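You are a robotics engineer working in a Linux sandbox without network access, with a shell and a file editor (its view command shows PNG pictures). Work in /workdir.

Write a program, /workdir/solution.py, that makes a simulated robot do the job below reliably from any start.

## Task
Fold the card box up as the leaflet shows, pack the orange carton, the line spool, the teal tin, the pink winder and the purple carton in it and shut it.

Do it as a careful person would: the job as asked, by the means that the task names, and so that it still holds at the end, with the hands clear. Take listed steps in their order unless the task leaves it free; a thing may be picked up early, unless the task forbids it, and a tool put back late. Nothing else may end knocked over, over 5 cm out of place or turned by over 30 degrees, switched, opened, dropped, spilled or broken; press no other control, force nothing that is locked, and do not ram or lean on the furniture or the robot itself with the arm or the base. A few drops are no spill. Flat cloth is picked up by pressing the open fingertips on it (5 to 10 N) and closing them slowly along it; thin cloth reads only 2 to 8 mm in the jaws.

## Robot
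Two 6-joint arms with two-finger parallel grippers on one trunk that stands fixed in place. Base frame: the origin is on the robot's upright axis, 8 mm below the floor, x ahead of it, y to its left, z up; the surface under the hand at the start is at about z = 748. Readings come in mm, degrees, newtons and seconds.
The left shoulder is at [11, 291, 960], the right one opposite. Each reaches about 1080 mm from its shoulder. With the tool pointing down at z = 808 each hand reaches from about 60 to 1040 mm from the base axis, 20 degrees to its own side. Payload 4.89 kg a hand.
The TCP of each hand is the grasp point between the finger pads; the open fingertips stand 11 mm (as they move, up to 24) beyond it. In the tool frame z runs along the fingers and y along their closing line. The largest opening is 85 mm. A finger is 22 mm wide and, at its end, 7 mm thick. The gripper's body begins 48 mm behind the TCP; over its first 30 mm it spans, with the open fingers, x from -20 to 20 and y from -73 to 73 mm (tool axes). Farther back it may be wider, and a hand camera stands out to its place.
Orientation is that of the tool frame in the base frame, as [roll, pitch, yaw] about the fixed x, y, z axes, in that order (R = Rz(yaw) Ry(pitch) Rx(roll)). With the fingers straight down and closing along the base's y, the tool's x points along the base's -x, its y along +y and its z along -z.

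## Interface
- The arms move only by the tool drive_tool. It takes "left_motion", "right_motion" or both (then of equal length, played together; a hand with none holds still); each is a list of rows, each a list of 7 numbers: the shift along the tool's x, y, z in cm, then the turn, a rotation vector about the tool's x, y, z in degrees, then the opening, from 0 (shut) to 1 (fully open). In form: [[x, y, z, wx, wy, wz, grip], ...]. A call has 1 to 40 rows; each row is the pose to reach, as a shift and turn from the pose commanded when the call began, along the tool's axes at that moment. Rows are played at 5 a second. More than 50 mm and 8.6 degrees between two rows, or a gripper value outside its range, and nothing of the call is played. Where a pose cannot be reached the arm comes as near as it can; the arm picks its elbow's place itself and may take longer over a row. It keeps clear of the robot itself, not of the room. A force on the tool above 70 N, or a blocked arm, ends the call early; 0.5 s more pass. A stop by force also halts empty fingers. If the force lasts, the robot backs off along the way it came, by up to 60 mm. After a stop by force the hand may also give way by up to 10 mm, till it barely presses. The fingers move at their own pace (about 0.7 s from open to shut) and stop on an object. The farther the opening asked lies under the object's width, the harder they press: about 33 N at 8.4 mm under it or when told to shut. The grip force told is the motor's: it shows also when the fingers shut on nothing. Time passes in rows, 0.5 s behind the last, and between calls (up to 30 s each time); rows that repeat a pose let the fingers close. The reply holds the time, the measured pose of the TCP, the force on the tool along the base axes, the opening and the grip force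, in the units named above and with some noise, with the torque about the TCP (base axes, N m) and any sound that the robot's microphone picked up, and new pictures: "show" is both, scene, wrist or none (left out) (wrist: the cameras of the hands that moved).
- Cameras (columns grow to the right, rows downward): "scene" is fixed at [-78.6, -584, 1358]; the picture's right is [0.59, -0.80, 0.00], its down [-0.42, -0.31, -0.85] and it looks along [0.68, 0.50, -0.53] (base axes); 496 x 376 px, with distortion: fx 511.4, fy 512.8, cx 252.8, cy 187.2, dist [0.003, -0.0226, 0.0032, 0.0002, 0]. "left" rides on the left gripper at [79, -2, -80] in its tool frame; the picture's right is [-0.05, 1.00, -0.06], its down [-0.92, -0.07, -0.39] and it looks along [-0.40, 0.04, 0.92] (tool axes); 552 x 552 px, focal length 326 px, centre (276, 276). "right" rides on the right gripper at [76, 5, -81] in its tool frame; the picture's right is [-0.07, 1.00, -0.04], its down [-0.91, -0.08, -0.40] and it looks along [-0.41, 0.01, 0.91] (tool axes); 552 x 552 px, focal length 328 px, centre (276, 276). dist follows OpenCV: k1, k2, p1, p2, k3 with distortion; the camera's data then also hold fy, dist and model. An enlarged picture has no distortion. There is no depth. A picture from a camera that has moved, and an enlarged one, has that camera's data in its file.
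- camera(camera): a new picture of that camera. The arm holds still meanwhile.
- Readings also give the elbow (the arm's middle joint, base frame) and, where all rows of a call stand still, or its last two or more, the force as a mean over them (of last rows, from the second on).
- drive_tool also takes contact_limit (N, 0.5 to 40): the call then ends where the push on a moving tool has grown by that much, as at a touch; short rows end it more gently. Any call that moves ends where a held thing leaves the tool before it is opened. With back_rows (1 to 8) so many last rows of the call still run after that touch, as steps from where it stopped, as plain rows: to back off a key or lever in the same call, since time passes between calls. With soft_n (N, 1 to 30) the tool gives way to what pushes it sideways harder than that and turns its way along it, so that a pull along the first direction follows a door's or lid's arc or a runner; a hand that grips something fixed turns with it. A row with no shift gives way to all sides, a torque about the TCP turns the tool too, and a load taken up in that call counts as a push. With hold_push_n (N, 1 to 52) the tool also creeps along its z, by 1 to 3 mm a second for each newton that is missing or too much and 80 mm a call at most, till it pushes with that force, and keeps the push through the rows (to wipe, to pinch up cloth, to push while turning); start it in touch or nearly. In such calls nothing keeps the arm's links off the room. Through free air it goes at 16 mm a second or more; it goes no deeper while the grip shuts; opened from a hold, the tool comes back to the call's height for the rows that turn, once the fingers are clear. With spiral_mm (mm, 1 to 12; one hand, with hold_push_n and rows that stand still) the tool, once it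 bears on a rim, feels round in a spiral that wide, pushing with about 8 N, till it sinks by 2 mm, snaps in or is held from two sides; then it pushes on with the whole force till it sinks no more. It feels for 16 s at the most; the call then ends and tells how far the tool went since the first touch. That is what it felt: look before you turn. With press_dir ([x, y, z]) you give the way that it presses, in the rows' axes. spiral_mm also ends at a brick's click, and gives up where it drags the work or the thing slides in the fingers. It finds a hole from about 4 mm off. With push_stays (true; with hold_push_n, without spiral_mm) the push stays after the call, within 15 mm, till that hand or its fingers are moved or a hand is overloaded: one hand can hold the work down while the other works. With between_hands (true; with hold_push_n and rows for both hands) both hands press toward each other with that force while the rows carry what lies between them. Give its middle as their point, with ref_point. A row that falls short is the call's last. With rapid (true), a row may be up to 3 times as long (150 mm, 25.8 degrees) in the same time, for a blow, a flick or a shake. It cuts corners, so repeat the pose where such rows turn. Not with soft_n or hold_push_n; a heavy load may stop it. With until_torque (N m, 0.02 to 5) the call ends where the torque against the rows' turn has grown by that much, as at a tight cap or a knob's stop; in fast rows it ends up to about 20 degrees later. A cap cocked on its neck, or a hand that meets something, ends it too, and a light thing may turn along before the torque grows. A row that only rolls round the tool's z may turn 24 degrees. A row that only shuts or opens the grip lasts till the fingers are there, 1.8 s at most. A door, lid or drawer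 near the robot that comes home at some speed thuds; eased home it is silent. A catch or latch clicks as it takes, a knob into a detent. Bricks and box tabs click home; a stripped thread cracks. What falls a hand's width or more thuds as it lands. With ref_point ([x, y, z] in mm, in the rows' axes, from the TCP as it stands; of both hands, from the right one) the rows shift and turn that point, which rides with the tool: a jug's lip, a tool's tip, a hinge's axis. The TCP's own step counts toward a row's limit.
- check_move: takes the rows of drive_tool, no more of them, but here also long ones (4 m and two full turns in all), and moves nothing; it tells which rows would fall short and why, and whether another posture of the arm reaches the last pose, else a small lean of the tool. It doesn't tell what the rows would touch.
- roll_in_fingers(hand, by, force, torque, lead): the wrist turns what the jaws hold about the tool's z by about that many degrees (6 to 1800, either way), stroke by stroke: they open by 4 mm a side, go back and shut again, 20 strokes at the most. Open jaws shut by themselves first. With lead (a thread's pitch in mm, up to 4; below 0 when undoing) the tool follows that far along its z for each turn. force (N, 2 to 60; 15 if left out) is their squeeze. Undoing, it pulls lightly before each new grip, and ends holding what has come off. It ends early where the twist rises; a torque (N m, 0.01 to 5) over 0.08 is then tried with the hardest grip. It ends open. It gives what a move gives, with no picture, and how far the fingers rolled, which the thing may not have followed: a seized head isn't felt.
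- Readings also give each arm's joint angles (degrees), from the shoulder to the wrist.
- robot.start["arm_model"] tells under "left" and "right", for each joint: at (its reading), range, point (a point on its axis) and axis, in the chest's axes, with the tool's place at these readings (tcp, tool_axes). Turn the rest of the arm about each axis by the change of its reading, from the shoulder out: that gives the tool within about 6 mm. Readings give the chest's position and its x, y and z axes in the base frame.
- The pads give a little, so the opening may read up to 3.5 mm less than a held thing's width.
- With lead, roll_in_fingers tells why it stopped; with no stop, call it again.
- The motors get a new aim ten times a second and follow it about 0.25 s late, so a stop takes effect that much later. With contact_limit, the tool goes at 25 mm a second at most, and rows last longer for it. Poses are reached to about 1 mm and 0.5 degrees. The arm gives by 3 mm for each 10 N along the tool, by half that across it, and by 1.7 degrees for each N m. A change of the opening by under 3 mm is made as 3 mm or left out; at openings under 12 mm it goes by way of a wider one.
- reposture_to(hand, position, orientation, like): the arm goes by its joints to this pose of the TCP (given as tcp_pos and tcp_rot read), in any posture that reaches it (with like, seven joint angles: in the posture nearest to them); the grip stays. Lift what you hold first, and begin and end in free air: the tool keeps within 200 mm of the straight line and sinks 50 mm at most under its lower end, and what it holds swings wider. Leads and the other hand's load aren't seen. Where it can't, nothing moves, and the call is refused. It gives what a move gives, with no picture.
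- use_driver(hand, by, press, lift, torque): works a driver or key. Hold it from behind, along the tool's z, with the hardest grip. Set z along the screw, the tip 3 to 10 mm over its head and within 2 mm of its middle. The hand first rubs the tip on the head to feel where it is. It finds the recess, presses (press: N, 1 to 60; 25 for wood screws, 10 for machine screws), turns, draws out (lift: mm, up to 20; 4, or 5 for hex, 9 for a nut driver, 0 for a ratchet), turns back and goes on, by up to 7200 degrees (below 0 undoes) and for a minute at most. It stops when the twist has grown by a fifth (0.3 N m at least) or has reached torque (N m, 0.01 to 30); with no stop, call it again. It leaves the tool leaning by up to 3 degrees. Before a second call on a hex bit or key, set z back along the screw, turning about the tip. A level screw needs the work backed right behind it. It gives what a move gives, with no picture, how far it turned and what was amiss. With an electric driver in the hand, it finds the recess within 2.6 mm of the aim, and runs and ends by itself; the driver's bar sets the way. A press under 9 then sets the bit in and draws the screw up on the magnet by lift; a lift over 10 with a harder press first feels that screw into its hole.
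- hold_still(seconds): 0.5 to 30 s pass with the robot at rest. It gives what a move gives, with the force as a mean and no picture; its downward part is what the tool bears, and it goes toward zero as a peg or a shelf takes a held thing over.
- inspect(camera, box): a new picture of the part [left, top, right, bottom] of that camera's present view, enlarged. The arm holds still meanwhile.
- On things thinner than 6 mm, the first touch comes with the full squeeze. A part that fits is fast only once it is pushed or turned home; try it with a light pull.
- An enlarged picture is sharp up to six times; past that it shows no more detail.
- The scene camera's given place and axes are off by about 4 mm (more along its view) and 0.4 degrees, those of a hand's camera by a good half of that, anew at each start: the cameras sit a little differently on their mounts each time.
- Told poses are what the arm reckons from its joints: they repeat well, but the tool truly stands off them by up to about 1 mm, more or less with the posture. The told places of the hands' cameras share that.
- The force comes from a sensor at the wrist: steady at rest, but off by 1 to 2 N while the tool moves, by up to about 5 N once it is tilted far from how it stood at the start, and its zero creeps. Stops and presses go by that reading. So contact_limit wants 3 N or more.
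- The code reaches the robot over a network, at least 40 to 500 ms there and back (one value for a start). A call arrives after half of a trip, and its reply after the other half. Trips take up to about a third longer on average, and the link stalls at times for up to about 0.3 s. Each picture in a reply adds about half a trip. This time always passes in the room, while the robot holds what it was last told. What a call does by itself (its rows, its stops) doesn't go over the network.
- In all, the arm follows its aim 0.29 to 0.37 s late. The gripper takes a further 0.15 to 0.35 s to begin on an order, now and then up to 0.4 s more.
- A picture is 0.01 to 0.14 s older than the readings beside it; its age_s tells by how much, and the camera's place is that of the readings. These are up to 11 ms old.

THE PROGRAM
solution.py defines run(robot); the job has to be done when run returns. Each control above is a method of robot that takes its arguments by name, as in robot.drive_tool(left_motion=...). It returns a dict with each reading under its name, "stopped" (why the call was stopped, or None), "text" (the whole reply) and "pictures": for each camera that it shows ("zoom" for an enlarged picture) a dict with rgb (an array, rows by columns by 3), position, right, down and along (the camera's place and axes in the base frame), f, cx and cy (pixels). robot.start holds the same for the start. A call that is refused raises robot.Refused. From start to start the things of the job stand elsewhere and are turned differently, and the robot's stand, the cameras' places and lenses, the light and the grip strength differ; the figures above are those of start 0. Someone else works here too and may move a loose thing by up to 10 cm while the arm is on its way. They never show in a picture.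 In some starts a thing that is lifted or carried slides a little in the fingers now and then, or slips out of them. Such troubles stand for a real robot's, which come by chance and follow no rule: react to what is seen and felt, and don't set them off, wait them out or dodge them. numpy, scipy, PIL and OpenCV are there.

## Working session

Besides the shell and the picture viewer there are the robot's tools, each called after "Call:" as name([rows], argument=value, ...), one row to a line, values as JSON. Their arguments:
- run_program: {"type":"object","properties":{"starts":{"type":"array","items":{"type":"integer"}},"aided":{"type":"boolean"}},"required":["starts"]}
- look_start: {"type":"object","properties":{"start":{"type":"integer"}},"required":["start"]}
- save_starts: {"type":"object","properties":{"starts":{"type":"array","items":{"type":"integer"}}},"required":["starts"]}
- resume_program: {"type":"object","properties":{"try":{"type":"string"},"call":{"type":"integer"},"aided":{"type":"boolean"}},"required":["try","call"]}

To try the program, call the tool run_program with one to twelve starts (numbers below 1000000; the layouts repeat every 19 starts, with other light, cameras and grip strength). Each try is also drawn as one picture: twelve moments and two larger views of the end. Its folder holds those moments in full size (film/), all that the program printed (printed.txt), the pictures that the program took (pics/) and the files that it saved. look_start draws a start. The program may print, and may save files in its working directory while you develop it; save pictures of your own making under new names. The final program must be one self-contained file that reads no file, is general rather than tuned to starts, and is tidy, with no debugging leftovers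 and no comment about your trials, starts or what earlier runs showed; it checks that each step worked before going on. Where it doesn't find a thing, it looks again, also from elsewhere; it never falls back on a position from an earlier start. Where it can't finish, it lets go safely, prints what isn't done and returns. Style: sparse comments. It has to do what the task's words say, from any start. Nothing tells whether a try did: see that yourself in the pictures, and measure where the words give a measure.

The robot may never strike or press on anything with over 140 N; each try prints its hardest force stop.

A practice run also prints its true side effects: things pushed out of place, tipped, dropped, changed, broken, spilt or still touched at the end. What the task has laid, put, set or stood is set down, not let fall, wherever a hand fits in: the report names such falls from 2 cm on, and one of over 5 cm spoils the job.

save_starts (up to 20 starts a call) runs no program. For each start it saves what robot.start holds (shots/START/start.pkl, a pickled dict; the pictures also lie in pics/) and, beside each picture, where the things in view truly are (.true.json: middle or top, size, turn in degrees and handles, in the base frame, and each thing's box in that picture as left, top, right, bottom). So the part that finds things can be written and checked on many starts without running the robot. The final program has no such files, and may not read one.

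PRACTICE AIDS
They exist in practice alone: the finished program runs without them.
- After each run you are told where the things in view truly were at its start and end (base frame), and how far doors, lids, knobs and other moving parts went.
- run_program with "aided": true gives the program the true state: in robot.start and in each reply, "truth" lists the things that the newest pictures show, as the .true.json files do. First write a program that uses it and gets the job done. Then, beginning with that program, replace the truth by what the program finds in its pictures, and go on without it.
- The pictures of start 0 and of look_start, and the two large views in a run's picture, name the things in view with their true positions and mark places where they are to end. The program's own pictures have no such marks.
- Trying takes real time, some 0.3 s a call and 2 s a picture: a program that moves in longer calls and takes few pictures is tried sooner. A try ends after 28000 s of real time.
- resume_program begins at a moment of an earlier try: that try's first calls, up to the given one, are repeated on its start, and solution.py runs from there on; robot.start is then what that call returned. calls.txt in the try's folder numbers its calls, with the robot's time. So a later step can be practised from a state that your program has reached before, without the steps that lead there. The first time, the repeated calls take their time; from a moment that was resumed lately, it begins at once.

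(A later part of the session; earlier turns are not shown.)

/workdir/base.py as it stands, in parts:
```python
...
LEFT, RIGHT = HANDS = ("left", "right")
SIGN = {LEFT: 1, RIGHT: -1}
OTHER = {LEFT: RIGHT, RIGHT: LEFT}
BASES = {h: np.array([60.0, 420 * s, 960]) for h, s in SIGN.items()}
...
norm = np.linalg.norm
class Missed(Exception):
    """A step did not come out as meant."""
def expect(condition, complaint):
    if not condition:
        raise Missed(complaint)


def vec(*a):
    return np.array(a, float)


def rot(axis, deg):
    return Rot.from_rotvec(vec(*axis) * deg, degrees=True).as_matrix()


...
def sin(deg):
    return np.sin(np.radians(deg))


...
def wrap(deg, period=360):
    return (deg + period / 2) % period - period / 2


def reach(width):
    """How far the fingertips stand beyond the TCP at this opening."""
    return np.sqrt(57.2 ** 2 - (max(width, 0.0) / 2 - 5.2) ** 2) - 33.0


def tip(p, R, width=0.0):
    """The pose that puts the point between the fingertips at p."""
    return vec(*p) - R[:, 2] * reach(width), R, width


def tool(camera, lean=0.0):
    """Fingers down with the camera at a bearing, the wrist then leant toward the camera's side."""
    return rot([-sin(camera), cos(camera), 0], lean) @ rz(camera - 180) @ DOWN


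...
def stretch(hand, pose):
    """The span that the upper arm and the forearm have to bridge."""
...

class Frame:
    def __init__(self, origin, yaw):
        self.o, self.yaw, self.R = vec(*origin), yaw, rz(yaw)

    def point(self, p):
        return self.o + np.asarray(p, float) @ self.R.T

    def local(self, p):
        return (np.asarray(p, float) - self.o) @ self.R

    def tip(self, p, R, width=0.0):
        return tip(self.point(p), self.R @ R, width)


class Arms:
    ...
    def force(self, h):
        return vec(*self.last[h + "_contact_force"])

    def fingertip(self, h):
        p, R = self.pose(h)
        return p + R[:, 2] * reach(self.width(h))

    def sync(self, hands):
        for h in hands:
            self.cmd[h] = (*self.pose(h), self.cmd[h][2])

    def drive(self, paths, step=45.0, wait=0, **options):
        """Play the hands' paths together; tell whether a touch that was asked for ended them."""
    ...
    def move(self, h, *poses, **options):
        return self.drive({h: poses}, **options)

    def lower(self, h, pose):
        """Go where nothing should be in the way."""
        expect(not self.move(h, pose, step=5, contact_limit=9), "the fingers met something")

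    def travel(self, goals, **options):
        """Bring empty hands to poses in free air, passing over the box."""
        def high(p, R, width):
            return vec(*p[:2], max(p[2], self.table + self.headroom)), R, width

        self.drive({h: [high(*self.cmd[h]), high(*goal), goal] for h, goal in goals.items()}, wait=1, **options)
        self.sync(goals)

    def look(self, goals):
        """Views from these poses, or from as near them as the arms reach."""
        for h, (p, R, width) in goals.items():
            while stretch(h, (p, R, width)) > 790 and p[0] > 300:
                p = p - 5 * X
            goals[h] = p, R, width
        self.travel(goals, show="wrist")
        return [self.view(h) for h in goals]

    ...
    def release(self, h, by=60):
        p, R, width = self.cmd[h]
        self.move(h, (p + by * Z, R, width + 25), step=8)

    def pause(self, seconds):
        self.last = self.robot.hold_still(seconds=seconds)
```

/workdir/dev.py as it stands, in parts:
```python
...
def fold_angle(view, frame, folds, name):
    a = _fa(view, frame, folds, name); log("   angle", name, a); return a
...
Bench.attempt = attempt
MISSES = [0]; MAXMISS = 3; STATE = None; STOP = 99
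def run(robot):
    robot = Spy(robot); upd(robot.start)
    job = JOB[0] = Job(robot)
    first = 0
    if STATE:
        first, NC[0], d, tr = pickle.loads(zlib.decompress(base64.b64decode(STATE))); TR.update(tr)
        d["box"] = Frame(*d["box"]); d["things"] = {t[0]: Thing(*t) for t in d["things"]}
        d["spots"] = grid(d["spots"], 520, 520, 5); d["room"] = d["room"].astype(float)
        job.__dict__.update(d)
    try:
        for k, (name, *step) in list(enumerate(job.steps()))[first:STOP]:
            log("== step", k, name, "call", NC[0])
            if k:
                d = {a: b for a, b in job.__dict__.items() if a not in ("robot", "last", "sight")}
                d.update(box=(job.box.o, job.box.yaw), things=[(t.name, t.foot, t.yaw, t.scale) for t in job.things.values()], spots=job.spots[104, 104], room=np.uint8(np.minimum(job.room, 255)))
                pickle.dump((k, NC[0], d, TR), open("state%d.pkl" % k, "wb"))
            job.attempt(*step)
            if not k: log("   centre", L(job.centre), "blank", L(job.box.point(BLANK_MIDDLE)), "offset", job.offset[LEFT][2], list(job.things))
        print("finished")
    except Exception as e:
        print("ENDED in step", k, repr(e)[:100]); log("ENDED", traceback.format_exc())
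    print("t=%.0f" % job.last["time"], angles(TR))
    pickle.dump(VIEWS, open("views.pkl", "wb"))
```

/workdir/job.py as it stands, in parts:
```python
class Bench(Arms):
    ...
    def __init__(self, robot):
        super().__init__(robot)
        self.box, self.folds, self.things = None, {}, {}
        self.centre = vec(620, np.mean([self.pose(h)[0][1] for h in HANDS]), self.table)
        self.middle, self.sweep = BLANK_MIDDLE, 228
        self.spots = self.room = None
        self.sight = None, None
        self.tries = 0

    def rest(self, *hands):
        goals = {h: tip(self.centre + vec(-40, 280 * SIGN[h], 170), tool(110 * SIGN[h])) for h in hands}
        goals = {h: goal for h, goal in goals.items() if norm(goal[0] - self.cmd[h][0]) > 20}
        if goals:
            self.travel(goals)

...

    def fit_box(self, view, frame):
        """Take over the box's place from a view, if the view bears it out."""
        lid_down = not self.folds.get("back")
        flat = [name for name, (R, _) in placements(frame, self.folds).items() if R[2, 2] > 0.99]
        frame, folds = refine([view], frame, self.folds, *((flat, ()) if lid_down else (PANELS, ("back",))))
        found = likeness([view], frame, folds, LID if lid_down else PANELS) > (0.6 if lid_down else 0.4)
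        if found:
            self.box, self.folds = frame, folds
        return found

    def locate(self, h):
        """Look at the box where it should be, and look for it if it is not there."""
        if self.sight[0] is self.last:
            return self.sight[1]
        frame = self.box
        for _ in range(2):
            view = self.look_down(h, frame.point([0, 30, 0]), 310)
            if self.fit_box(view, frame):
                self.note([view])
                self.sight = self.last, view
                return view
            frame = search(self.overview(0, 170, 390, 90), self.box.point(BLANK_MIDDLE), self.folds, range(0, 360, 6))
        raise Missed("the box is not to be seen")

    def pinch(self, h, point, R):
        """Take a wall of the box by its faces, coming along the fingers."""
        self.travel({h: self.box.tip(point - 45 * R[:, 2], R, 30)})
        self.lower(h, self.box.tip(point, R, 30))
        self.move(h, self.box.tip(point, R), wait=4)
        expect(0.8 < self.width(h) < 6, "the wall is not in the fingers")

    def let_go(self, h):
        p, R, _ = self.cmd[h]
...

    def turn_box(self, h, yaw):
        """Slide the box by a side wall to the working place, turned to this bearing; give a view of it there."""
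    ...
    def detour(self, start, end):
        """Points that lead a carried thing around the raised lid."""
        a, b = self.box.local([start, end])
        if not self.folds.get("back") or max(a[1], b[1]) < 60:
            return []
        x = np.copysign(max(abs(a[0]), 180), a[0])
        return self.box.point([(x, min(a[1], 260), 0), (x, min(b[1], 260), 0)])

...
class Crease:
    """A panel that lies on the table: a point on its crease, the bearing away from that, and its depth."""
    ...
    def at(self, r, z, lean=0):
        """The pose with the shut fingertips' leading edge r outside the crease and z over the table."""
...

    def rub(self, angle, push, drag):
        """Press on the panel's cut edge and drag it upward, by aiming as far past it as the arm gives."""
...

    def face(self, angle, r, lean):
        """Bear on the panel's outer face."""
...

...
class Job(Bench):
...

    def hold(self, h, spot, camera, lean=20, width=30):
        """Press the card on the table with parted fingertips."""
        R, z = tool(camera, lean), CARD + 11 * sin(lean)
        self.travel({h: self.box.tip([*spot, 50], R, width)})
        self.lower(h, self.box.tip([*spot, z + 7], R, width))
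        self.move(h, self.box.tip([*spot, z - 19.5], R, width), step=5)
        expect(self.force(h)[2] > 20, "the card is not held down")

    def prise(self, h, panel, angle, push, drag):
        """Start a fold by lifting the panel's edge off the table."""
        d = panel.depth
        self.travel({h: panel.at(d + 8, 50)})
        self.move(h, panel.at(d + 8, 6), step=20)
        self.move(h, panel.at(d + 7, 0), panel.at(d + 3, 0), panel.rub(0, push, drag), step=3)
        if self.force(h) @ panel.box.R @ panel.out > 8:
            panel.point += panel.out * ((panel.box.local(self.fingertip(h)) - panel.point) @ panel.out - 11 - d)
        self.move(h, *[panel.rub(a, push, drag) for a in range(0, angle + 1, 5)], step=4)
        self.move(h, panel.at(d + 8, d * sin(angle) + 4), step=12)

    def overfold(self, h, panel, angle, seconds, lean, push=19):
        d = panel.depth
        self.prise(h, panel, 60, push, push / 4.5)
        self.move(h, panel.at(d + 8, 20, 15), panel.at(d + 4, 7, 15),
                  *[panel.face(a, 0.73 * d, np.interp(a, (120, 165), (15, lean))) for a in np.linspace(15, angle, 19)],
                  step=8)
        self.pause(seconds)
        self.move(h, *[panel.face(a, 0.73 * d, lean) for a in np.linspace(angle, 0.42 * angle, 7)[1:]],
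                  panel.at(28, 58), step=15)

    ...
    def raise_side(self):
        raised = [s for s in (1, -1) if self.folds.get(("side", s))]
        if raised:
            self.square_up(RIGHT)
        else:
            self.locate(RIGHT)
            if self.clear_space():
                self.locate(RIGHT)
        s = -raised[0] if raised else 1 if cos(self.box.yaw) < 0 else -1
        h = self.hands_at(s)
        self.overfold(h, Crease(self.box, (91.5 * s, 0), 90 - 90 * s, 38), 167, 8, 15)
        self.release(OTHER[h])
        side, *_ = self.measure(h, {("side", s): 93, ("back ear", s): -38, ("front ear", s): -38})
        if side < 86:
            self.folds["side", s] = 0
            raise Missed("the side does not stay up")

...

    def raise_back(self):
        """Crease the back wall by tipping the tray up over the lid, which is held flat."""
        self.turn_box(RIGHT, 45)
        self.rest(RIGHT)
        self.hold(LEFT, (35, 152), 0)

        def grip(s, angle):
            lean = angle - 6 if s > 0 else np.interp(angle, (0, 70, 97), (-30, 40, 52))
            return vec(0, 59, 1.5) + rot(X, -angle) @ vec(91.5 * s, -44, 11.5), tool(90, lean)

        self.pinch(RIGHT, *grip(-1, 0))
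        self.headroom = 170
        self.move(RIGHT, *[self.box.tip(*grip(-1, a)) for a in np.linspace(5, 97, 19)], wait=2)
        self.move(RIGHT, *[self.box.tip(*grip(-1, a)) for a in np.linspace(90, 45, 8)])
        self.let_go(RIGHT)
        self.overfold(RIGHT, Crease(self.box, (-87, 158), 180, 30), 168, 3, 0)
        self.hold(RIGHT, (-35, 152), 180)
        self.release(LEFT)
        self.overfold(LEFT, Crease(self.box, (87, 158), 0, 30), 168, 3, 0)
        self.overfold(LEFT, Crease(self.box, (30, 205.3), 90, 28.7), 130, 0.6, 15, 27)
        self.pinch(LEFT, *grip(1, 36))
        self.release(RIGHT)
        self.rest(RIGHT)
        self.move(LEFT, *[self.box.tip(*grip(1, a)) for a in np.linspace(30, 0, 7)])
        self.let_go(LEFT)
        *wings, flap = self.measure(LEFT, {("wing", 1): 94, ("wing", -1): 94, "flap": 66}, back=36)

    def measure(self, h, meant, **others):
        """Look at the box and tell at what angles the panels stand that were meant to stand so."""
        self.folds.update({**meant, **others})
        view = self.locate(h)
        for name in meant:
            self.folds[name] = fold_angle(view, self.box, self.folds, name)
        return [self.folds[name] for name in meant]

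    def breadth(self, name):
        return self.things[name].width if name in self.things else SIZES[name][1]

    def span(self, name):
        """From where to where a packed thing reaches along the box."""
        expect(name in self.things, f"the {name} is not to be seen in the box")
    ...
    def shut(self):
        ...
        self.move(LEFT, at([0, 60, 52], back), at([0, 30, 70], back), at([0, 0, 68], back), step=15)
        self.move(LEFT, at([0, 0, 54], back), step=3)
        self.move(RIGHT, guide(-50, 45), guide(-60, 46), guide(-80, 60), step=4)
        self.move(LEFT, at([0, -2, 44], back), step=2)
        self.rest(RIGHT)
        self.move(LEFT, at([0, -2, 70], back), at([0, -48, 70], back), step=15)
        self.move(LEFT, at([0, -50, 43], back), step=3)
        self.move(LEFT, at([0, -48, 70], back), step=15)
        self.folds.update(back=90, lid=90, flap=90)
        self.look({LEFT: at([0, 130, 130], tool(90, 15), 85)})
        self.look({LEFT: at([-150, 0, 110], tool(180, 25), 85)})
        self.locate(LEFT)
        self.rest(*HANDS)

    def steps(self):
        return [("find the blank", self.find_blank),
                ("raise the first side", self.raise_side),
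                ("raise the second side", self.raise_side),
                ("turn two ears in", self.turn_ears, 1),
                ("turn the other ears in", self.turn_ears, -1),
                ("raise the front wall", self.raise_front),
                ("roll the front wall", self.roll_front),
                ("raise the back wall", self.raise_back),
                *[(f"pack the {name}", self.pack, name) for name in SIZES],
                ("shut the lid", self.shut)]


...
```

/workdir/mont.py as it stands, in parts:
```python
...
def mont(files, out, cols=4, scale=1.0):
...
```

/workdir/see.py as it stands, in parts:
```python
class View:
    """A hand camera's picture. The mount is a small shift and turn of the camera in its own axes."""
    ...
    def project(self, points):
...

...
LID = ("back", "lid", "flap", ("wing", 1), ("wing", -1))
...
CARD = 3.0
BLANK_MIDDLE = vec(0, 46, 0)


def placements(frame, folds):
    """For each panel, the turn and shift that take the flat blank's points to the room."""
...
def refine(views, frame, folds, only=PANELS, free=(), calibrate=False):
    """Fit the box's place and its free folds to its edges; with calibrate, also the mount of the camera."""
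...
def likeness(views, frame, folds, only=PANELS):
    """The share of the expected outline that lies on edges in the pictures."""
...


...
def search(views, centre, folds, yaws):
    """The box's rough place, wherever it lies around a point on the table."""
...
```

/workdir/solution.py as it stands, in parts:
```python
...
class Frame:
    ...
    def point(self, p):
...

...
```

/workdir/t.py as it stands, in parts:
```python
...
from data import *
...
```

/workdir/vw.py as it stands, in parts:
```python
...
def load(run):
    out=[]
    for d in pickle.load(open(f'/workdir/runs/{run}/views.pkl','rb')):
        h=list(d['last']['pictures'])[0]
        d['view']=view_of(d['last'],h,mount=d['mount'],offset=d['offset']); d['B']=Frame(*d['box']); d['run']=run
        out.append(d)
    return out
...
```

```bash
cd /workdir && mkdir -p old/v36 && cp base.py see.py things.py job.py dev.py old/v36/ && cat > ed.py <<'E'
def sub(f, a, b, n=1):
    s = open('/workdir/' + f).read()
    assert s.count(a) >= 1, ('missing', f, a[:60])
    assert n != 1 or s.count(a) == 1, ('ambiguous', f, a[:60])
    open('/workdir/' + f, 'w').write(s.replace(a, b))
def method(f, name, new):
    """Replace a function or method by new text."""
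    import re
    s = open('/workdir/' + f).read()
    m = re.search(r'^( *)def %s\(' % name, s, re.M); ind = m.group(1)
    e = re.search(r'\n+(?= {0,%d}\S)' % len(ind), s[m.end():])
    end = m.end() + e.start() if e else len(s.rstrip())
    open('/workdir/' + f, 'w').write(s[:m.start()] + new.strip('\n') + s[end:])
E
cat > /tmp/e.py <<'E'
import sys; sys.path.insert(0,'/workdir')
from ed import *
sub('base.py','''class Frame:''','''def drawn_in(hand, pose):
    """The pose, brought as much nearer to the arm's base as it takes to reach it."""
    p, R, width = pose
    inward = (BASES[hand] - p) * (1, 1, 0)
    return next((p + t * inward, R, width) for t in np.arange(0, 0.7, 0.005)
                if stretch(hand, (p + t * inward, R, width)) < 790 or t > 0.6)


class Frame:''')
method('base.py','travel','''
    def travel(self, goals, **options):
        """Bring empty hands to poses in free air, passing over the box."""
        def high(h, p, R, width):
            return drawn_in(h, (vec(*p[:2], max(p[2], self.table + self.headroom)), R, width))

        self.drive({h: [high(h, *self.cmd[h]), high(h, *goal), goal] for h, goal in goals.items()}, wait=1, **options)
        self.sync(goals)
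''')
method('base.py','look','''
    def look(self, goals):
        """Views from these poses, or from as near them as the arms reach."""
        self.travel({h: drawn_in(h, goal) for h, goal in goals.items()}, show="wrist")
        return [self.view(h) for h in goals]
''')
sub('see.py','''BLANK_MIDDLE = vec(0, 46, 0)
''','''BLANK_MIDDLE = vec(0, 46, 0)
HINGE = vec(0, 59, CARD / 2)
''')
sub('job.py','''        self.sight = None, None
        self.tries = 0
''','''        self.sight = None, None
        self.postures, self.tipped = [], False
        self.tries = 0
''')
method('job.py','fit_box','''
    def fit_box(self, view, frame):
        """Take over the box's place, and the posture of its back wall and lid, if a view bears them out."""
        if self.postures:
            fits = [refine([view], frame, {**self.folds, **posture}, free=list(posture)) for posture in self.postures]
            frame, folds = max(fits, key=lambda fit: likeness([view], *fit))
            found = likeness([view], frame, folds) > 0.4
        else:
            flat = [name for name, (R, _) in placements(frame, self.folds).items() if R[2, 2] > 0.99]
            frame, folds = refine([view], frame, self.folds, flat)
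            found = likeness([view], frame, folds, LID) > 0.6
        if found:
            self.box, self.folds = frame, folds
        return found
''')
sub('job.py','''            return self.sight[1]
        frame = self.box
''','''            return self.sight[1]
        if self.tipped:
            self.lay_down(h)
        frame = self.box
''')
sub('job.py','''    def pinch(self, h, point, R):''','''    def lay_down(self, h):
        """Rock the box from its lid back onto its floor."""
        R = tool(135 - 45 * SIGN[h] * 0 + 45)
        self.rest(OTHER[h])
        self.travel({h: self.box.tip([-20, 36, 60], R)})
        self.move(h, self.box.tip([-20, 34, CARD], R), step=5, contact_limit=5)
        self.tipped = False

    def pinch(self, h, point, R):'''.replace("135 - 45 * SIGN[h] * 0 + 45","180"))
method('job.py','hold','''
    def hold(self, h, spot, camera, lean=20, width=30):
        """Hold the card down on the table with parted fingertips."""
        self.travel({h: self.box.tip([*spot, 50], tool(camera, lean), width)})
        self.press(h, spot, camera, lean, width)

    def press(self, h, spot, camera, lean=20, width=30):
        R, z = tool(camera, lean), CARD + 11 * sin(lean)
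        self.lower(h, self.box.tip([*spot, z + 7], R, width))
        self.move(h, self.box.tip([*spot, z - 19.5], R, width), step=5)
        expect(self.force(h)[2] > 20, "the card is not held down")

    def hold_lid(self, h):
        """Hold the lid flat; if it was raised, that tips the tray up."""
        s = SIGN[h]
        arc = [self.box.tip(HINGE + rot(X, a) @ vec(35 * s, 115, 0) + vec(0, -22, 5), tool(90 - 90 * s, 20), 30)
               for a in np.linspace(self.folds.get("back", 0) + 14, 7, 7)]
        self.travel({h: arc[0]})
        self.tipped = True
        self.move(h, *arc, step=10)
        self.press(h, (35 * s, 152), 90 - 90 * s)
''')
method('job.py','prise','''
    def prise(self, h, panel, angle, push, drag):
        """Start a fold by lifting the panel's edge off the table."""
        d = panel.depth
        self.travel({h: panel.at(d + 8, 50)})
        for push in push * vec(1, 1.25, 1.5):
            self.move(h, panel.at(d + 8, 6), step=20)
            idle = self.force(h)
            self.move(h, panel.at(d + 7, 0), panel.at(d + 3, 0), panel.rub(0, push, drag), step=3)
            if (self.force(h) - idle) @ panel.box.R @ panel.out > 8:
                panel.point += panel.out * ((panel.box.local(self.fingertip(h)) - panel.point) @ panel.out - 11 - d)
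            self.move(h, *[panel.rub(a, push, drag) for a in range(0, angle + 1, 5)], step=4)
            lifted = norm(self.force(h) - idle) > 4
            self.move(h, panel.at(d + 8, d * sin(angle) + 4), step=12)
            if lifted:
                return
        raise Missed("the panel's edge does not come off the table")
''')
method('job.py','overfold','''
    def overfold(self, h, panel, seconds, lean, flat):
        d = panel.depth
        if flat:
            self.prise(h, panel, 60, 19, 4.2)
        else:
            self.travel({h: panel.at(d + 8, 50)})
        self.move(h, panel.at(d + 8, 20, 15), panel.at(d + 4, 7, 15),
                  *[panel.face(a, 0.73 * d, np.interp(a, (120, 165), (15, lean))) for a in np.linspace(15, 167.5, 19)],
                  step=8)
        self.pause(seconds)
        self.move(h, *[panel.face(a, 0.73 * d, lean) for a in np.linspace(151, 70, 6)], panel.at(28, 58), step=15)
''')
sub('job.py','38), 167, 8, 15)','38), 8, 15, True)')
method('job.py','raise_back','''
    def raise_back(self):
        """Crease the back wall by tipping the tray up over the lid, which is held flat."""
        def grip(angle):
            return HINGE + rot(X, -angle) @ vec(-91.5, -44, 11.5), tool(90, np.interp(angle, (0, 70, 97), (-30, 40, 52)))

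        self.turn_box(RIGHT, 45)
        tilt = 0.8 * self.folds.get("back", 0)
        self.rest(RIGHT)
        self.headroom, self.postures = 170, [{"back": a} for a in range(0, 50, 12)]
        self.hold_lid(LEFT)
        self.pinch(RIGHT, *grip(tilt))
        self.move(RIGHT, *[self.box.tip(*grip(a)) for a in np.linspace(tilt + 5, 97, 19)], wait=2)
        self.move(RIGHT, *[self.box.tip(*grip(a)) for a in np.linspace(90, 42, 8)])
        self.let_go(RIGHT)
        self.release(LEFT)
        self.locate(RIGHT)
        expect(self.folds["back"] > 26, "the back wall does not stay up")

    def fold_wing(self, h):
        s = SIGN[h]
        self.turn_box(RIGHT, 45)
        wing, = self.measure(RIGHT, {("wing", s): 0})
        self.rest(h)
        self.hold_lid(OTHER[h])
        self.overfold(h, Crease(self.box, (87 * s, 158), 90 - 90 * s, 30), 3, 0, wing < 25)
        self.release(OTHER[h])
        wing, = self.measure(RIGHT, {("wing", s): 94})
        expect(wing > 85, "the lid's wing does not stay in")

    def fold_flap(self):
        """Take the flap by its faces and bend it over, with the lid bearing on the table."""
        def grip(back, slope):
            return HINGE + rot(X, back) @ vec(0, 146.3, 0) + rot(X, slope) @ (12 * Y), rot(X, slope - 90) @ tool(180)

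        self.turn_box(RIGHT, 45)
        flap, = self.measure(RIGHT, {"flap": 0})
        back = self.folds["back"]
        self.rest(LEFT)
        self.pinch(RIGHT, *grip(back, back + max(flap, 10)))
        way = [self.box.tip(*grip(*angles)) for angles in np.linspace((back, back + max(flap, 10)), (1.5, 80), 8)]
        self.tipped = True
        self.move(RIGHT, *way, *[self.box.tip(*grip(1.5, a)) for a in np.linspace(87, 130, 7)], wait=3, show="wrist")
        self.move(RIGHT, *[self.box.tip(*grip(*angles)) for angles in np.linspace((1.5, 95), (back, back + 64), 7)])
        self.let_go(RIGHT)
        self.tipped = False
        flap, = self.measure(RIGHT, {"flap": 64})
        expect(flap > 50, "the lid's flap does not stay in")
''')
method('job.py','measure','''
    def measure(self, h, meant):
        """Look at the box and tell at what angles the panels stand that are meant to stand so."""
        self.folds.update(meant)
        view = self.locate(h)
        for name in meant:
            self.folds[name] = fold_angle(view, self.box, self.folds, name)
        return [self.folds[name] for name in meant]
''')
sub('job.py','''                *[(f"pack the''','''                ("fold one wing of the lid in", self.fold_wing, RIGHT),
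                ("fold the other wing in", self.fold_wing, LEFT),
                ("fold the lid's flap in", self.fold_flap),
                *[(f"pack the''')
sub('job.py','''        if not self.folds.get("back") or max''','''        if self.folds.get("back", 0) < 5 or max''')
sub('job.py','''        self.folds.update(back=90, lid=90, flap=90)
''','''        self.postures = [{"back": 88, "lid": 92}]
''')
E
python3 /tmp/e.py && ./mk 036_start7:7 STOP=11 'SHOW={"pause":"wrist","pinch":"wrist","lay_down":"wrist"}'
```

```text
resume 036_start7 call 169
```

```bash
cd /workdir && cat > /tmp/e.py <<'E'
import sys; sys.path.insert(0,'/workdir')
from ed import *
sub('mk','src+="STATE=%r\\n"%','src+="STATE.append(%r)\\n"%')
sub('dev.py','STATE = None','STATE = []')
sub('dev.py','pickle.loads(zlib.decompress(base64.b64decode(STATE)));','min([pickle.loads(zlib.decompress(base64.b64decode(s))) for s in STATE], key=lambda s: sum(norm(s[2]["cmd"][h][0] - job.cmd[h][0]) for h in HANDS));')
E
python3 /tmp/e.py && ./mk 036_start7:7 036_start0:7 STOP=11 'SHOW={"pause":"wrist","pinch":"wrist","lay_down":"wrist"}'
```

```text
resume 036_start7 call 169
resume 036_start0 call 180
```

Call:
resume_program(try="036_start7", call=169, aided=true)

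```text
start 7: the program ran to its end; ended at 938 s after 129 calls; force stops 0; side effects: set box lid is still touched; picture: runs/037_start7/film.png
truly, at the start (base frame, mm): card box middle [790.0, 29.0, 738.0], turned -63.0 degrees; orange carton middle [685.0, -252.0, 746.0], turned -99.0 degrees; card box inside top [792.0, 30.0, 739.0], turned -63.0 degrees; line spool middle [748.0, -161.0, 745.0], turned -39.0 degrees; teal tin middle [717.0, 291.0, 746.0], turned -31.0 degrees; pink winder middle [854.0, 273.0, 746.0], turned -115.0 degrees; purple carton middle [850.0, -132.0, 747.0], turned 174.0 degrees; card box right front ear middle [770.0, -105.0, 738.0], turned to 0.0 degrees (shut 90.0, open 0.0); card box inner wall middle [681.0, -26.0, 738.0], turned to 0.0 degrees (shut 90.0, open 0.0); card box wall top middle [701.0, -17.0, 738.0], turned to -0.0 degrees (shut 90.0, open 0.0); card box front wall middle [720.0, -6.0, 738.0], turned to -0.0 degrees (shut 90.0, open 0.0); card box left side middle [740.0, 128.0, 738.0], turned to 0.0 degrees (shut 90.0, open 0.0); card box right side middle [840.0, -70.0, 738.0], turned to 0.0 degrees (shut 90.0, open 0.0); card box left front ear middle [670.0, 92.0, 738.0], turned to 0.0 degrees (shut 90.0, open 0.0); card box left back ear middle [810.0, 162.0, 738.0], turned to 0.0 degrees (shut 90.0, open 0.0); card box left lid wing middle [882.0, 188.0, 738.0], turned to 0.0 degrees (shut 90.0, open 0.0)
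truly, at the end (base frame, mm): card box middle [782.0, -44.0, 774.0], turned 45.0 degrees; orange carton middle [648.0, -261.0, 746.0], turned -99.0 degrees; card box inside top [780.0, -42.0, 774.0], turned 45.0 degrees; line spool middle [758.0, -260.0, 745.0], turned -39.0 degrees; teal tin middle [717.0, 291.0, 746.0], turned -31.0 degrees; pink winder middle [856.0, 324.0, 746.0], turned -115.0 degrees; purple carton middle [878.0, -235.0, 747.0], turned 174.0 degrees; card box left lid wing middle [620.0, -5.0, 752.0], turned to 92.0 degrees (shut 90.0, open 0.0); card box lid middle [683.0, 54.0, 738.0], turned to 0.1 degrees (shut 90.0, open 0.0); card box right lid wing middle [742.0, 117.0, 752.0], turned to 95.3 degrees (shut 90.0, open 0.0); card box lid flap middle [635.0, 103.0, 738.0], turned to 0.2 degrees (shut 90.0, open 0.0); card box back wall middle [735.0, 3.0, 738.0], turned to 37.2 degrees (shut 90.0, open 0.0); card box left back ear middle [694.0, -55.0, 756.0], turned to 94.0 degrees (shut 90.0, open 0.0); card box right back ear middle [792.0, 43.0, 755.0], turned to 94.3 degrees (shut 90.0, open 0.0); card box left side middle [709.0, -101.0, 789.0], turned to 89.6 degrees (shut 90.0, open 0.0); card box right side middle [838.0, 28.0, 789.0], turned to 91.9 degrees (shut 90.0, open 0.0)
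truly, parts that move: card box right front ear turns from 90 (shut) to 0 (open) degrees: 0 at the start, -68.1 to 158.9 on the way, 89.5 at the end; card box inner wall turns from 90 (shut) to 0 (open) degrees: 0 at the start, 0 to 109.3 on the way, 91 at the end; card box wall top turns from 90 (shut) to 0 (open) degrees: -0 at the start, -0 to 97.4 on the way, 87.9 at the end; card box front wall turns from 90 (shut) to 0 (open) degrees: -0 at the start, -0 to 91.5 on the way, 89.2 at the end; card box left side turns from 90 (shut) to 0 (open) degrees: 0 at the start, 0 to 155.9 on the way, 89.6 at the end; card box right side turns from 90 (shut) to 0 (open) degrees: 0 at the start, 0 to 157.2 on the way, 91.9 at the end; card box left front ear turns from 90 (shut) to 0 (open) degrees: 0 at the start, -64.2 to 168.5 on the way, 89.5 at the end; card box left back ear turns from 90 (shut) to 0 (open) degrees: 0 at the start, -64.2 to 168.7 on the way, 94 at the end
missed 230 fold_wing ('left',) the lid's wing does not stay in
missed 248 fold_wing ('left',) the panel's edge does not come off the table
missed 273 fold_wing ('left',) the panel's edge does not come off the table
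missed 298 fold_wing ('left',) the panel's edge does not come off the table
ENDED in step 9 SystemError('too many')
t=938 BW=37 FW=89 IW=91 LBE=94 LFE=89 LLW=92 LS=89 RBE=94 RFE=89 RLW=95 RS=91 WT=87
```

```bash
cd /workdir && ./cl 037_start7 184 236 150 | grep -v "things\|^[0-9]* travel [^|]*$\|prise" | sed -E 's/ (FW|IW|WT|[LR]FE|[LR]BE|[LR]S)=[0-9]+//g'; python3 vw.py 037_start7:194,212,230
```

```text
185 lower l[34.9,150.2,6.0] F[-8,7,43] w31.9/9 R[-91.3,15.3,12.6] F[-2,1,2] w30.0/0
186 pinch l[34.9,150.2,6.0] F[-7,7,43] w31.9/9 R[-92.1,15.2,12.2] F[-4,2,1] w3.0/26 | box[0,-0,1] -0.1
187 raise_back l[35.3,150.5,5.9] F[-6,7,43] w31.9/9 R[-92.3,71.9,44.8] F[-2,-13,4] w2.7/26
188 raise_back l[36.1,150.0,5.9] F[-4,6,41] w31.5/7 R[-91.2,37.4,41.2] F[-3,5,6] w2.7/26
189 let_go l[36.1,150.1,5.9] F[-5,5,42] w31.5/7 R[-90.4,37.5,41.8] F[-0,-0,1] w30.0/0
190 let_go l[36.1,150.1,5.9] F[-4,5,41] w31.5/7 R[-91.6,43.7,83.3] F[-1,-1,0] w30.0/0
191 release L[36.3,152.3,50.1] F[1,-0,-1] w53.6/0
194 lay_down R[-20.2,34.1,3.2] F[-1,0,1] | BW=38 box[1,-3,1] -0.1
195 travel R[-23.0,-17.2,202.0] F[-1,1,1] w85.1/0 | BW=38 box[1,-3,1] -0.1
   fit True like 0.82/0.69 at 788,-55,737 405 back 38 err 0.1,0.6,-0.4
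== step 8 fold one wing of the lid in call 195
   angle ('wing', -1) 0
198 hold_lid L[35.0,151.0,20.9] F[1,0,-1] w30.0/0
199 lower L[35.5,152.3,14.0] F[1,-0,-1] w30.0/0
200 press L[35.8,151.3,5.9] F[-6,10,43] w31.9/10
206 overfold l[38.2,150.6,5.7] F[0,7,41] w31.5/8 R[-76.0,157.8,10.6] F[-4,-1,4]
207 pause l[38.2,150.6,5.7] F[0,7,41] w31.5/9
208 overfold l[38.2,150.6,5.7] F[0,7,41] w31.5/8 R[-125.9,157.5,58.5] F[-1,0,0]
209 release L[36.5,152.2,50.6] F[1,0,-1] w55.5/0
212 lay_down R[-20.3,34.1,3.6] F[-1,0,1] | BW=37 box[2,1,1] -0.4
213 travel R[-22.6,-16.9,203.3] F[-2,1,1] w85.1/0 | LLW=92 box[2,1,1] -0.4
   fit True like 0.85/0.70 at 791,-54,737 405 back 38 err -0.3,1.9,-0.5
   angle ('wing', -1) 93
== step 9 fold the other wing in call 213
   angle ('wing', 1) 0
215 hold_lid R[-34.4,151.4,21.3] F[-0,-1,2] w30.4/0
216 lower R[-34.8,152.6,14.5] F[-1,-1,2] w30.4/0
217 press R[-34.7,152.3,6.3] F[-8,2,37] w32.3/6
223 overfold L[78.2,156.9,9.3] F[2,1,4] r[-34.6,151.8,6.3] F[-9,2,38] w31.5/7
224 pause r[-34.5,151.9,6.3] F[-8,2,38] w31.5/6
225 overfold L[127.4,157.7,57.5] F[0,1,0] r[-34.5,151.9,6.3] F[-9,2,38] w31.5/7
226 release R[-35.7,152.3,51.1] F[0,-0,0] w54.0/0
229 lay_down R[-19.8,34.3,3.0] F[-1,-0,3] | BW=37 box[0,1,1] -0.5
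230 travel R[-22.7,-17.6,201.8] F[-1,1,1] w85.1/0 | LLW=92 box[0,1,1] -0.5
   fit True like 0.91/0.74 at 790,-55,737 405 back 38 err 1.0,1.2,-0.2
   angle ('wing', 1) 0
   MISSED 230 fold_wing ('left',) the lid's wing does not stay in
231 travel R[-22.1,-17.4,202.8] F[-1,1,1] w85.1/0 | LLW=92 box[1,1,1] -0.2
   fit True like 0.76/0.67 at 791,-54,737 405 back 39 err 0.1,1.2,-0.2
   angle ('wing', 1) 0
233 hold_lid R[-34.7,151.1,20.6] F[-0,-0,1] w30.0/0
234 lower R[-35.0,151.9,13.7] F[-0,-1,2] w30.0/0
235 press R[-34.0,152.2,5.5] F[-6,1,35] w35.7/5
```

View /workdir/v/a.png

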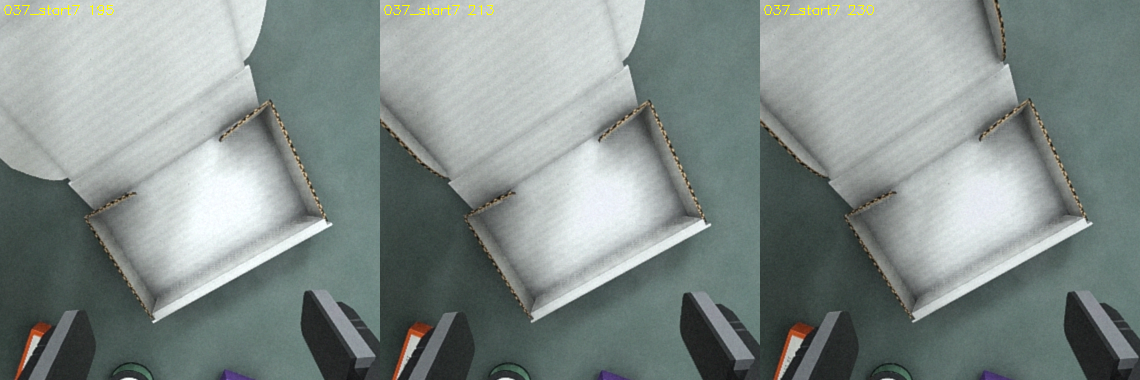

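```bash
cd /workdir && cat > /tmp/s.py <<'E'
import sys; sys.path.insert(0,'/workdir')
from vw import *
D=load('037_start7'); ims=[]
for d in D:
    if d['call'] in (230,231,251):
        v=d['view']; im=v.rgb[...,::-1].copy(); f={**d['folds'],('wing',1):94,'back':38}
        R,o=placements(d['B'],f)['wing',1]
        for p in np.linspace((117,135,1.5),(117,186,1.5),3): cv2.circle(im,tuple(np.int32(v.project(R@p+o))),3,(0,0,255),1)
        ims.append(im)
print([d['call'] for d in D]); mont(ims,'v/a.png',3,.8)
E
python3 /tmp/s.py
```

```text
[171, 178, 195, 213, 230, 231, 256, 281]
```

View /workdir/v/a.png

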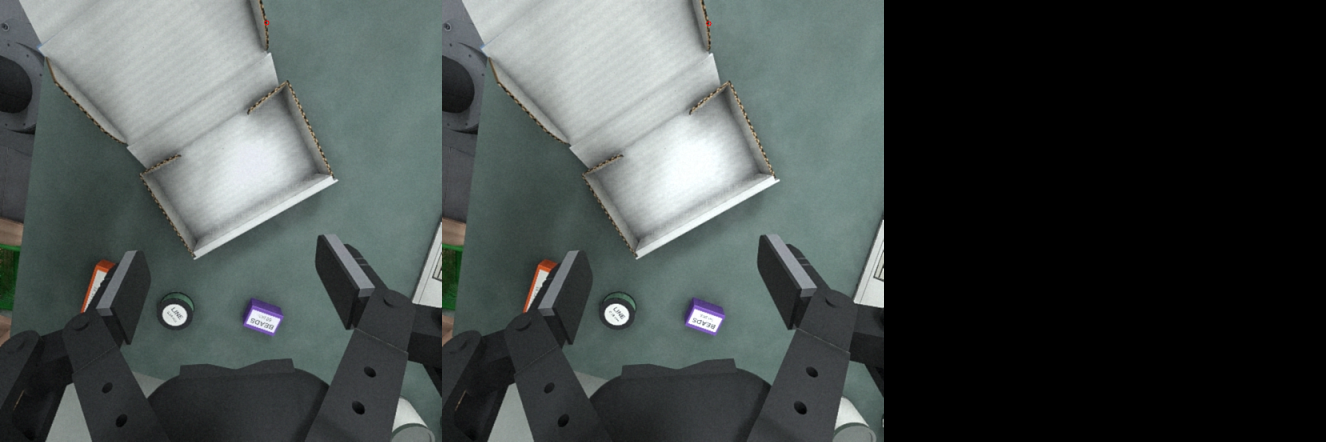

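```bash
cd /workdir && cat > /tmp/e.py <<'E'
import sys; sys.path.insert(0,'/workdir')
from ed import *
sub('job.py','frame.point([0, 30, 0]), 310)','frame.point([0, self.focus, 0]), 310)')
sub('job.py','self.postures, self.tipped = [], False','self.postures, self.tipped, self.focus = [], False, 30')
sub('job.py','self.headroom, self.postures = 170, [{','self.headroom, self.focus, self.postures = 170, 75, [{')
sub('job.py','''        expect(flap > 50, "the lid's flap does not stay in")
''','''        expect(flap > 50, "the lid's flap does not stay in")
        self.focus, self.postures = 30, [{"back": self.folds["back"]}]
''')
sub('job.py','''        wing, = self.measure(RIGHT, {("wing", s): 0})
''','')
sub('job.py',', 3, 0, wing < 25)',', 3, 0)')
sub('job.py',', 8, 15, True)',', 8, 15)')
sub('job.py','''seconds, lean, flat):''','''seconds, lean):''')
sub('job.py','''        if flat:
            self.prise(h, panel, 60, 19, 4.2)
        else:
            self.travel({h: panel.at(d + 8, 50)})
''','''        self.prise(h, panel, 60, 19, 4.2)
''')
sub('job.py','''            if (self.force(h) - idle) @ panel.box.R @ panel.out > 8:
''','''            flat = (self.force(h) - idle) @ panel.box.R @ panel.out > 5
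            if flat:
''')
sub('job.py','''            if lifted:
''','''            if lifted or not flat:
''')
sub('job.py','''"""Start a fold by lifting the panel's edge off the table."""''','''"""Start a fold by lifting the panel's edge off the table, unless it is off already."""''')
E
python3 /tmp/e.py && ./mk 037_start7:9 STOP=11 'SHOW={"pinch":"wrist","fold_flap":"both"}' 'Bench.focus=75'  && sed -i 's/self.postures, self.tipped, self.focus = \[\], False, 30/self.postures, self.tipped, self.focus = [], False, 75/' solution.py
```

```text
resume 037_start7 call 213
```

Call:
resume_program(try="037_start7", call=213, aided=true)

```text
start 7: the program ran to its end; ended at 768 s after 26 calls; force stops 0; side effects: none; picture: runs/038_start7/film.png
truly, at the start (base frame, mm): card box middle [790.0, 29.0, 738.0], turned -63.0 degrees; orange carton middle [685.0, -252.0, 746.0], turned -99.0 degrees; card box inside top [792.0, 30.0, 739.0], turned -63.0 degrees; line spool middle [748.0, -161.0, 745.0], turned -39.0 degrees; teal tin middle [717.0, 291.0, 746.0], turned -31.0 degrees; pink winder middle [854.0, 273.0, 746.0], turned -115.0 degrees; purple carton middle [850.0, -132.0, 747.0], turned 174.0 degrees; card box right front ear middle [770.0, -105.0, 738.0], turned to 0.0 degrees (shut 90.0, open 0.0); card box inner wall middle [681.0, -26.0, 738.0], turned to 0.0 degrees (shut 90.0, open 0.0); card box wall top middle [701.0, -17.0, 738.0], turned to -0.0 degrees (shut 90.0, open 0.0); card box front wall middle [720.0, -6.0, 738.0], turned to -0.0 degrees (shut 90.0, open 0.0); card box left side middle [740.0, 128.0, 738.0], turned to 0.0 degrees (shut 90.0, open 0.0); card box right side middle [840.0, -70.0, 738.0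], turned to 0.0 degrees (shut 90.0, open 0.0); card box left front ear middle [670.0, 92.0, 738.0], turned to 0.0 degrees (shut 90.0, open 0.0); card box left back ear middle [810.0, 162.0, 738.0], turned to 0.0 degrees (shut 90.0, open 0.0); card box left lid wing middle [882.0, 188.0, 738.0], turned to 0.0 degrees (shut 90.0, open 0.0)
truly, at the end (base frame, mm): card box middle [790.0, -54.0, 738.0], turned 45.0 degrees; orange carton middle [648.0, -261.0, 746.0], turned -99.0 degrees; card box inside top [789.0, -53.0, 739.0], turned 45.0 degrees; line spool middle [758.0, -260.0, 745.0], turned -39.0 degrees; teal tin middle [717.0, 291.0, 746.0], turned -31.0 degrees; pink winder middle [856.0, 324.0, 746.0], turned -115.0 degrees; purple carton middle [878.0, -235.0, 747.0], turned 174.0 degrees; card box lid flap middle [670.0, 66.0, 842.0], turned to 64.6 degrees (shut 90.0, open 0.0); card box right lid wing middle [763.0, 95.0, 807.0], turned to 92.9 degrees (shut 90.0, open 0.0); card box lid middle [697.0, 39.0, 795.0], turned to 0.2 degrees (shut 90.0, open 0.0); card box wall top middle [830.0, -94.0, 776.0], turned to 88.0 degrees (shut 90.0, open 0.0); card box left lid wing middle [641.0, -27.0, 807.0], turned to 92.0 degrees (shut 90.0, open 0.0); card box right back ear middle [801.0, 33.0, 756.0], turned to 94.3 degrees (shut 90.0, open 0.0); card box inner wall middle [827.0, -91.0, 758.0], turned to 91.0 degrees (shut 90.0, open 0.0); card box back wall middle [738.0, -2.0, 750.0], turned to 37.9 degrees (shut 90.0, open 0.0); card box right side middle [855.0, 10.0, 757.0], turned to 92.0 degrees (shut 90.0, open 0.0)
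truly, parts that move: card box right front ear turns from 90 (shut) to 0 (open) degrees: 0 at the start, 0 to 0 on the way, 0 at the end; card box inner wall turns from 90 (shut) to 0 (open) degrees: 0 at the start, 0 to 91.4 on the way, 91 at the end; card box wall top turns from 90 (shut) to 0 (open) degrees: -0 at the start, -0 to 88 on the way, 88 at the end; card box front wall turns from 90 (shut) to 0 (open) degrees: -0 at the start, -0 to 90.6 on the way, 89.2 at the end; card box left side turns from 90 (shut) to 0 (open) degrees: 0 at the start, 0 to 92 on the way, 89.6 at the end; card box right side turns from 90 (shut) to 0 (open) degrees: 0 at the start, 0 to 92 on the way, 92 at the end; card box left front ear turns from 90 (shut) to 0 (open) degrees: 0 at the start, 0 to 0 on the way, 0 at the end; card box left back ear turns from 90 (shut) to 0 (open) degrees: 0 at the start, 0 to 94.8 on the way, 94 at the end
finished
t=767 BW=37 FW=89 IW=91 LBE=94 LFE=89 LLW=92 LS=89 LF=64 RBE=94 RFE=89 RLW=92 RS=92 WT=88
```

```bash
cd /workdir && ./cl 038_start7 228 260 150 | grep -v "things\|prise" | sed -E 's/ (FW|IW|WT|[LR]FE|[LR]BE|[LR]S)=[0-9]+//g'
```

```text
228 travel L[167.5,309.3,170.7] F[-0,-0,0]
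229 travel R[-20.8,36.0,59.6] F[-1,0,1]
230 lay_down R[-20.3,34.3,3.0] F[-0,0,1]
231 travel R[13.0,25.4,203.0] F[-1,1,0] w85.1/0 | BW=37 LLW=92 RLW=92 box[1,0,1] -0.2
   fit True like 0.83/0.69 at 790,-54,737 405 back 39 err 0.9,0.9,-0.0
   angle ('wing', 1) 95
== step 10 fold the lid's flap in call 231
   angle flap 0
232 travel R[0.2,210.4,135.6] F[0,-1,1] w30.0/0
233 lower R[0.7,181.0,102.0] F[0,-1,1] w30.0/0
234 pinch R[0.5,180.6,101.6] F[1,-2,1] w2.7/26 | BW=38 LLW=92 LF=9 RLW=92 box[0,0,1] -0.0
235 fold_flap R[0.6,197.1,14.0] F[-3,3,2] w2.7/26 | BW=36 LLW=92 LID=1 LF=128 RLW=92 box[2,11,36] -0.0 tilt36
236 fold_flap R[0.1,170.1,104.5] F[-2,1,-0] w2.7/26 | BW=37 LLW=92 LF=64 RLW=92 box[-1,-1,2] -0.0 tilt1
237 let_go R[0.2,170.2,105.0] F[-1,1,1] w30.0/0
238 let_go R[0.4,160.4,149.0] F[-1,1,-0] w30.0/0
239 travel R[13.8,24.4,202.0] F[-1,1,0] w85.1/0 | BW=37 LLW=92 LF=64 RLW=92 box[0,0,1] -0.0
   fit True like 0.57/0.62 at 791,-55,737 405 back 40 err 0.4,1.2,0.3
   angle flap 61
```

```bash
cd /workdir && cat runs/036_start3/pics/360_left.json | head -c 700; echo; cat > /tmp/s.py <<'E'
import sys; sys.path.insert(0,'/workdir')
from vw import *
import json
P=[(88,92),(52,53),(50,38),(49,23),(38,0)]
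for run,n in (('036_start3',2),('036_start7',8)):
    D=load(run)
    for d in D[-n:]:
        v=d['view']; s=''
        for b,l in P:
            F,f=refine([v],Frame(*d['guess']),{**d['folds'],'back':b,'lid':l,'flap':64 if run[-1]=='3' else 0},free=['back','lid'])
            s+=' (%d,%d) %.2f'%(f['back'],f['lid'],likeness([v],F,f))
        T=d['truth']; print(run,d['call'],'true',T['card box back wall']['now'],T['card box lid']['now'],s)
D=load('036_start3'); d=D[-1]
for n in (358,360):
    j=json.load(open(f'runs/036_start3/pics/{n}_left.json')); print(list(j))
E
python3 /tmp/s.py
```

```text
{"position": [356.5, -102.3, 901.9], "right": [0.1591, 0.9873, -0.0081], "down": [0.671, -0.1021, 0.7343], "along": [0.7241, -0.1223, -0.6787], "f": 342.4, "cx": 276.0, "cy": 276.0, "age_s": 0.049}
036_start3 283 true 36.7 -0.1  (94,78) 0.25 (32,80) 0.29 (16,38) 0.36 (37,23) 0.35 (36,3) 0.56
036_start3 308 true 86.8 94.7  (83,96) 0.79 (52,53) 0.34 (49,39) 0.39 (121,34) 0.17 (84,15) 0.53
036_start7 287 true 38.0 -0.0  (91,82) 0.38 (60,53) 0.29 (56,42) 0.22 (25,44) 0.45 (38,1) 0.64
036_start7 298 true 38.0 -0.0  (91,80) 0.35 (59,48) 0.28 (37,51) 0.40 (24,45) 0.43 (38,1) 0.62
036_start7 311 true 38.0 -0.0  (95,76) 0.40 (29,91) 0.29 (50,38) 0.37 (55,11) 0.38 (37,3) 0.64
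036_start7 319 true 37.8 -0.0  (96,75) 0.40 (29,91) 0.31 (32,74) 0.30 (39,30) 0.38 (38,1) 0.61
036_start7 343 true 52.8 53.4  (79,94) 0.23 (53,58) 0.08 (50,38) 0.10 (49,23) 0.10 (38,0) 0.10
036_start7 346 true 52.8 53.4  (85,104) 0.20 (52,53) 0.16 (38,47) 0.10 (68,20) 0.22 (21,-20) 0.12
036_start7 349 true 52.8 53.4  (75,97) 0.21 (60,49) 0.09 (50,38) 0.09 (49,23) 0.09 (38,0) 0.10
036_start7 352 true 52.8 53.4  (86,90) 0.31 (52,60) 0.27 (17,69) 0.25 (49,23) 0.24 (74,-86) 0.29
['position', 'right', 'down', 'along', 'f', 'cx', 'cy', 'age_s']
['position', 'right', 'down', 'along', 'f', 'cx', 'cy', 'age_s']
```

```bash
cd /workdir && cat > /tmp/s.py <<'E'
import sys; sys.path.insert(0,'/workdir')
from vw import *
import json
D=load('036_start3'); d=D[-1]; B=d['B']; ims=[]
for n,pose in ((358,B.tip([0,130,130],tool(90,15),85)),(360,B.tip([-150,0,110],tool(180,25),85))):
    j=json.load(open(f'runs/036_start3/pics/{n}_left.json')); j['rgb']=cv2.imread(f'runs/036_start3/pics/{n}_left.png')[...,::-1].copy()
    v=View(j,pose[:2],d['mount'],d['offset']); s=''
    for b,l in ((88,92),(87,88),(87,83),(87,75),(80,80)):
        f0={**d['folds'],'back':b,'lid':l,'flap':90}
        F,f=refine([v],B,f0,free=['back','lid'])
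        s+=' %.2f->(%d,%d) %.2f'%(likeness([v],B,f0),f['back'],f['lid'],likeness([v],F,f))
    print(n,s)
D=load('036_start7')
for d in D[-5:-2]:
    T=d['truth']['card box']; print(d['call'],Frame(*d['guess']).local(T['centre']).round(),wrap(T['yaw']-d['guess'][1]))
    B=Frame([*T['centre'][:2],d['B'].o[2]],T['yaw']);v=d['view'];s=''
    for b,l in [(88,92),(52,53),(50,38),(49,23),(38,0)]:
        F,f=refine([v],B,{**d['folds'],'back':b,'lid':l,'flap':0},free=['back','lid'])
        s+=' (%d,%d) %.2f'%(f['back'],f['lid'],likeness([v],F,f))
    print(s)
E
python3 /tmp/s.py; ./cl 036_start7 332 343 200 | sed -E 's/ (FW|IW|WT|[LR]FE|[LR]BE|[LR]S|[LR]LW)=[0-9]+//g' | grep -v things
```

```text
358  0.52->(86,94) 0.90 0.36->(87,89) 0.93 0.36->(86,94) 0.90 0.36->(86,95) 0.90 0.41->(86,94) 0.90
360  0.63->(83,97) 0.82 0.50->(83,97) 0.81 0.49->(83,97) 0.81 0.47->(84,70) 0.55 0.36->(83,97) 0.81
319 [1. 1. 1.] 0.0
 (96,76) 0.42 (28,90) 0.30 (51,38) 0.38 (39,30) 0.37 (38,1) 0.61
343 [  1. -34.   1.] -1.5538823891538982
 (87,83) 0.44 (51,54) 0.70 (39,49) 0.35 (53,33) 0.39 (38,0) 0.29
346 [-12.  25.   1.] 90.0
 (101,71) 0.27 (50,54) 0.62 (49,29) 0.45 (49,16) 0.51 (50,-7) 0.48
332 shut l[1.6,58.6,39.9] F[2,3,19] R[0.0,-57.9,43.8] F[-5,-2,23] | BW=91 LID=86 LF=11 box[1,0,1] 0.4
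333 shut L[-0.9,0.0,68.5] F[2,2,0] r[0.1,-57.8,43.7] F[-6,-2,24] | BW=91 LID=86 LF=11 box[1,0,1] 0.4
334 shut L[-0.6,0.5,54.4] F[1,1,1] r[0.1,-57.8,43.7] F[-6,-2,24] | BW=91 LID=86 LF=11 box[1,0,1] 0.4
335 shut R[-0.1,-91.6,57.2] F[-1,0,1] | BW=89 LID=81 LF=2 box[1,-1,1] 0.4
336 shut L[-0.2,-0.9,47.6] F[1,3,9] | BW=90 LID=87 box[1,-1,1] 0.4
337 travel l[-0.2,-0.9,47.6] F[0,1,10] R[9.3,-203.2,169.3] F[-0,1,1]
338 shut L[-0.2,-47.6,69.1] F[1,2,1] | BW=87 LID=73 box[1,-34,1] -1.6
339 shut L[-0.4,-49.3,48.0] F[-1,1,11] | BW=86 LID=91 LF=-2 box[1,-34,1] -1.6
340 shut L[-0.2,-47.5,69.5] F[2,2,-0] | BW=84 LID=76 LF=-1 box[1,-34,1] -1.6
341 travel L[-0.2,130.9,130.2] F[1,1,0] w85.1/0 | BW=52 LID=53 LF=-1 box[1,-34,1] -1.6
342 travel L[-150.5,0.2,109.8] F[1,-0,3] w85.1/0 | BW=52 LID=53 LF=-1 box[1,-34,1] -1.6
343 travel L[8.8,81.3,202.6] F[1,1,0] w85.1/0 | BW=52 LID=53 LF=-1 box[1,-34,1] -1.6
   fit False like 0.01/0.09 at 715,-74,737 350 back 90 err 1.4,-34.2,-1.6
```

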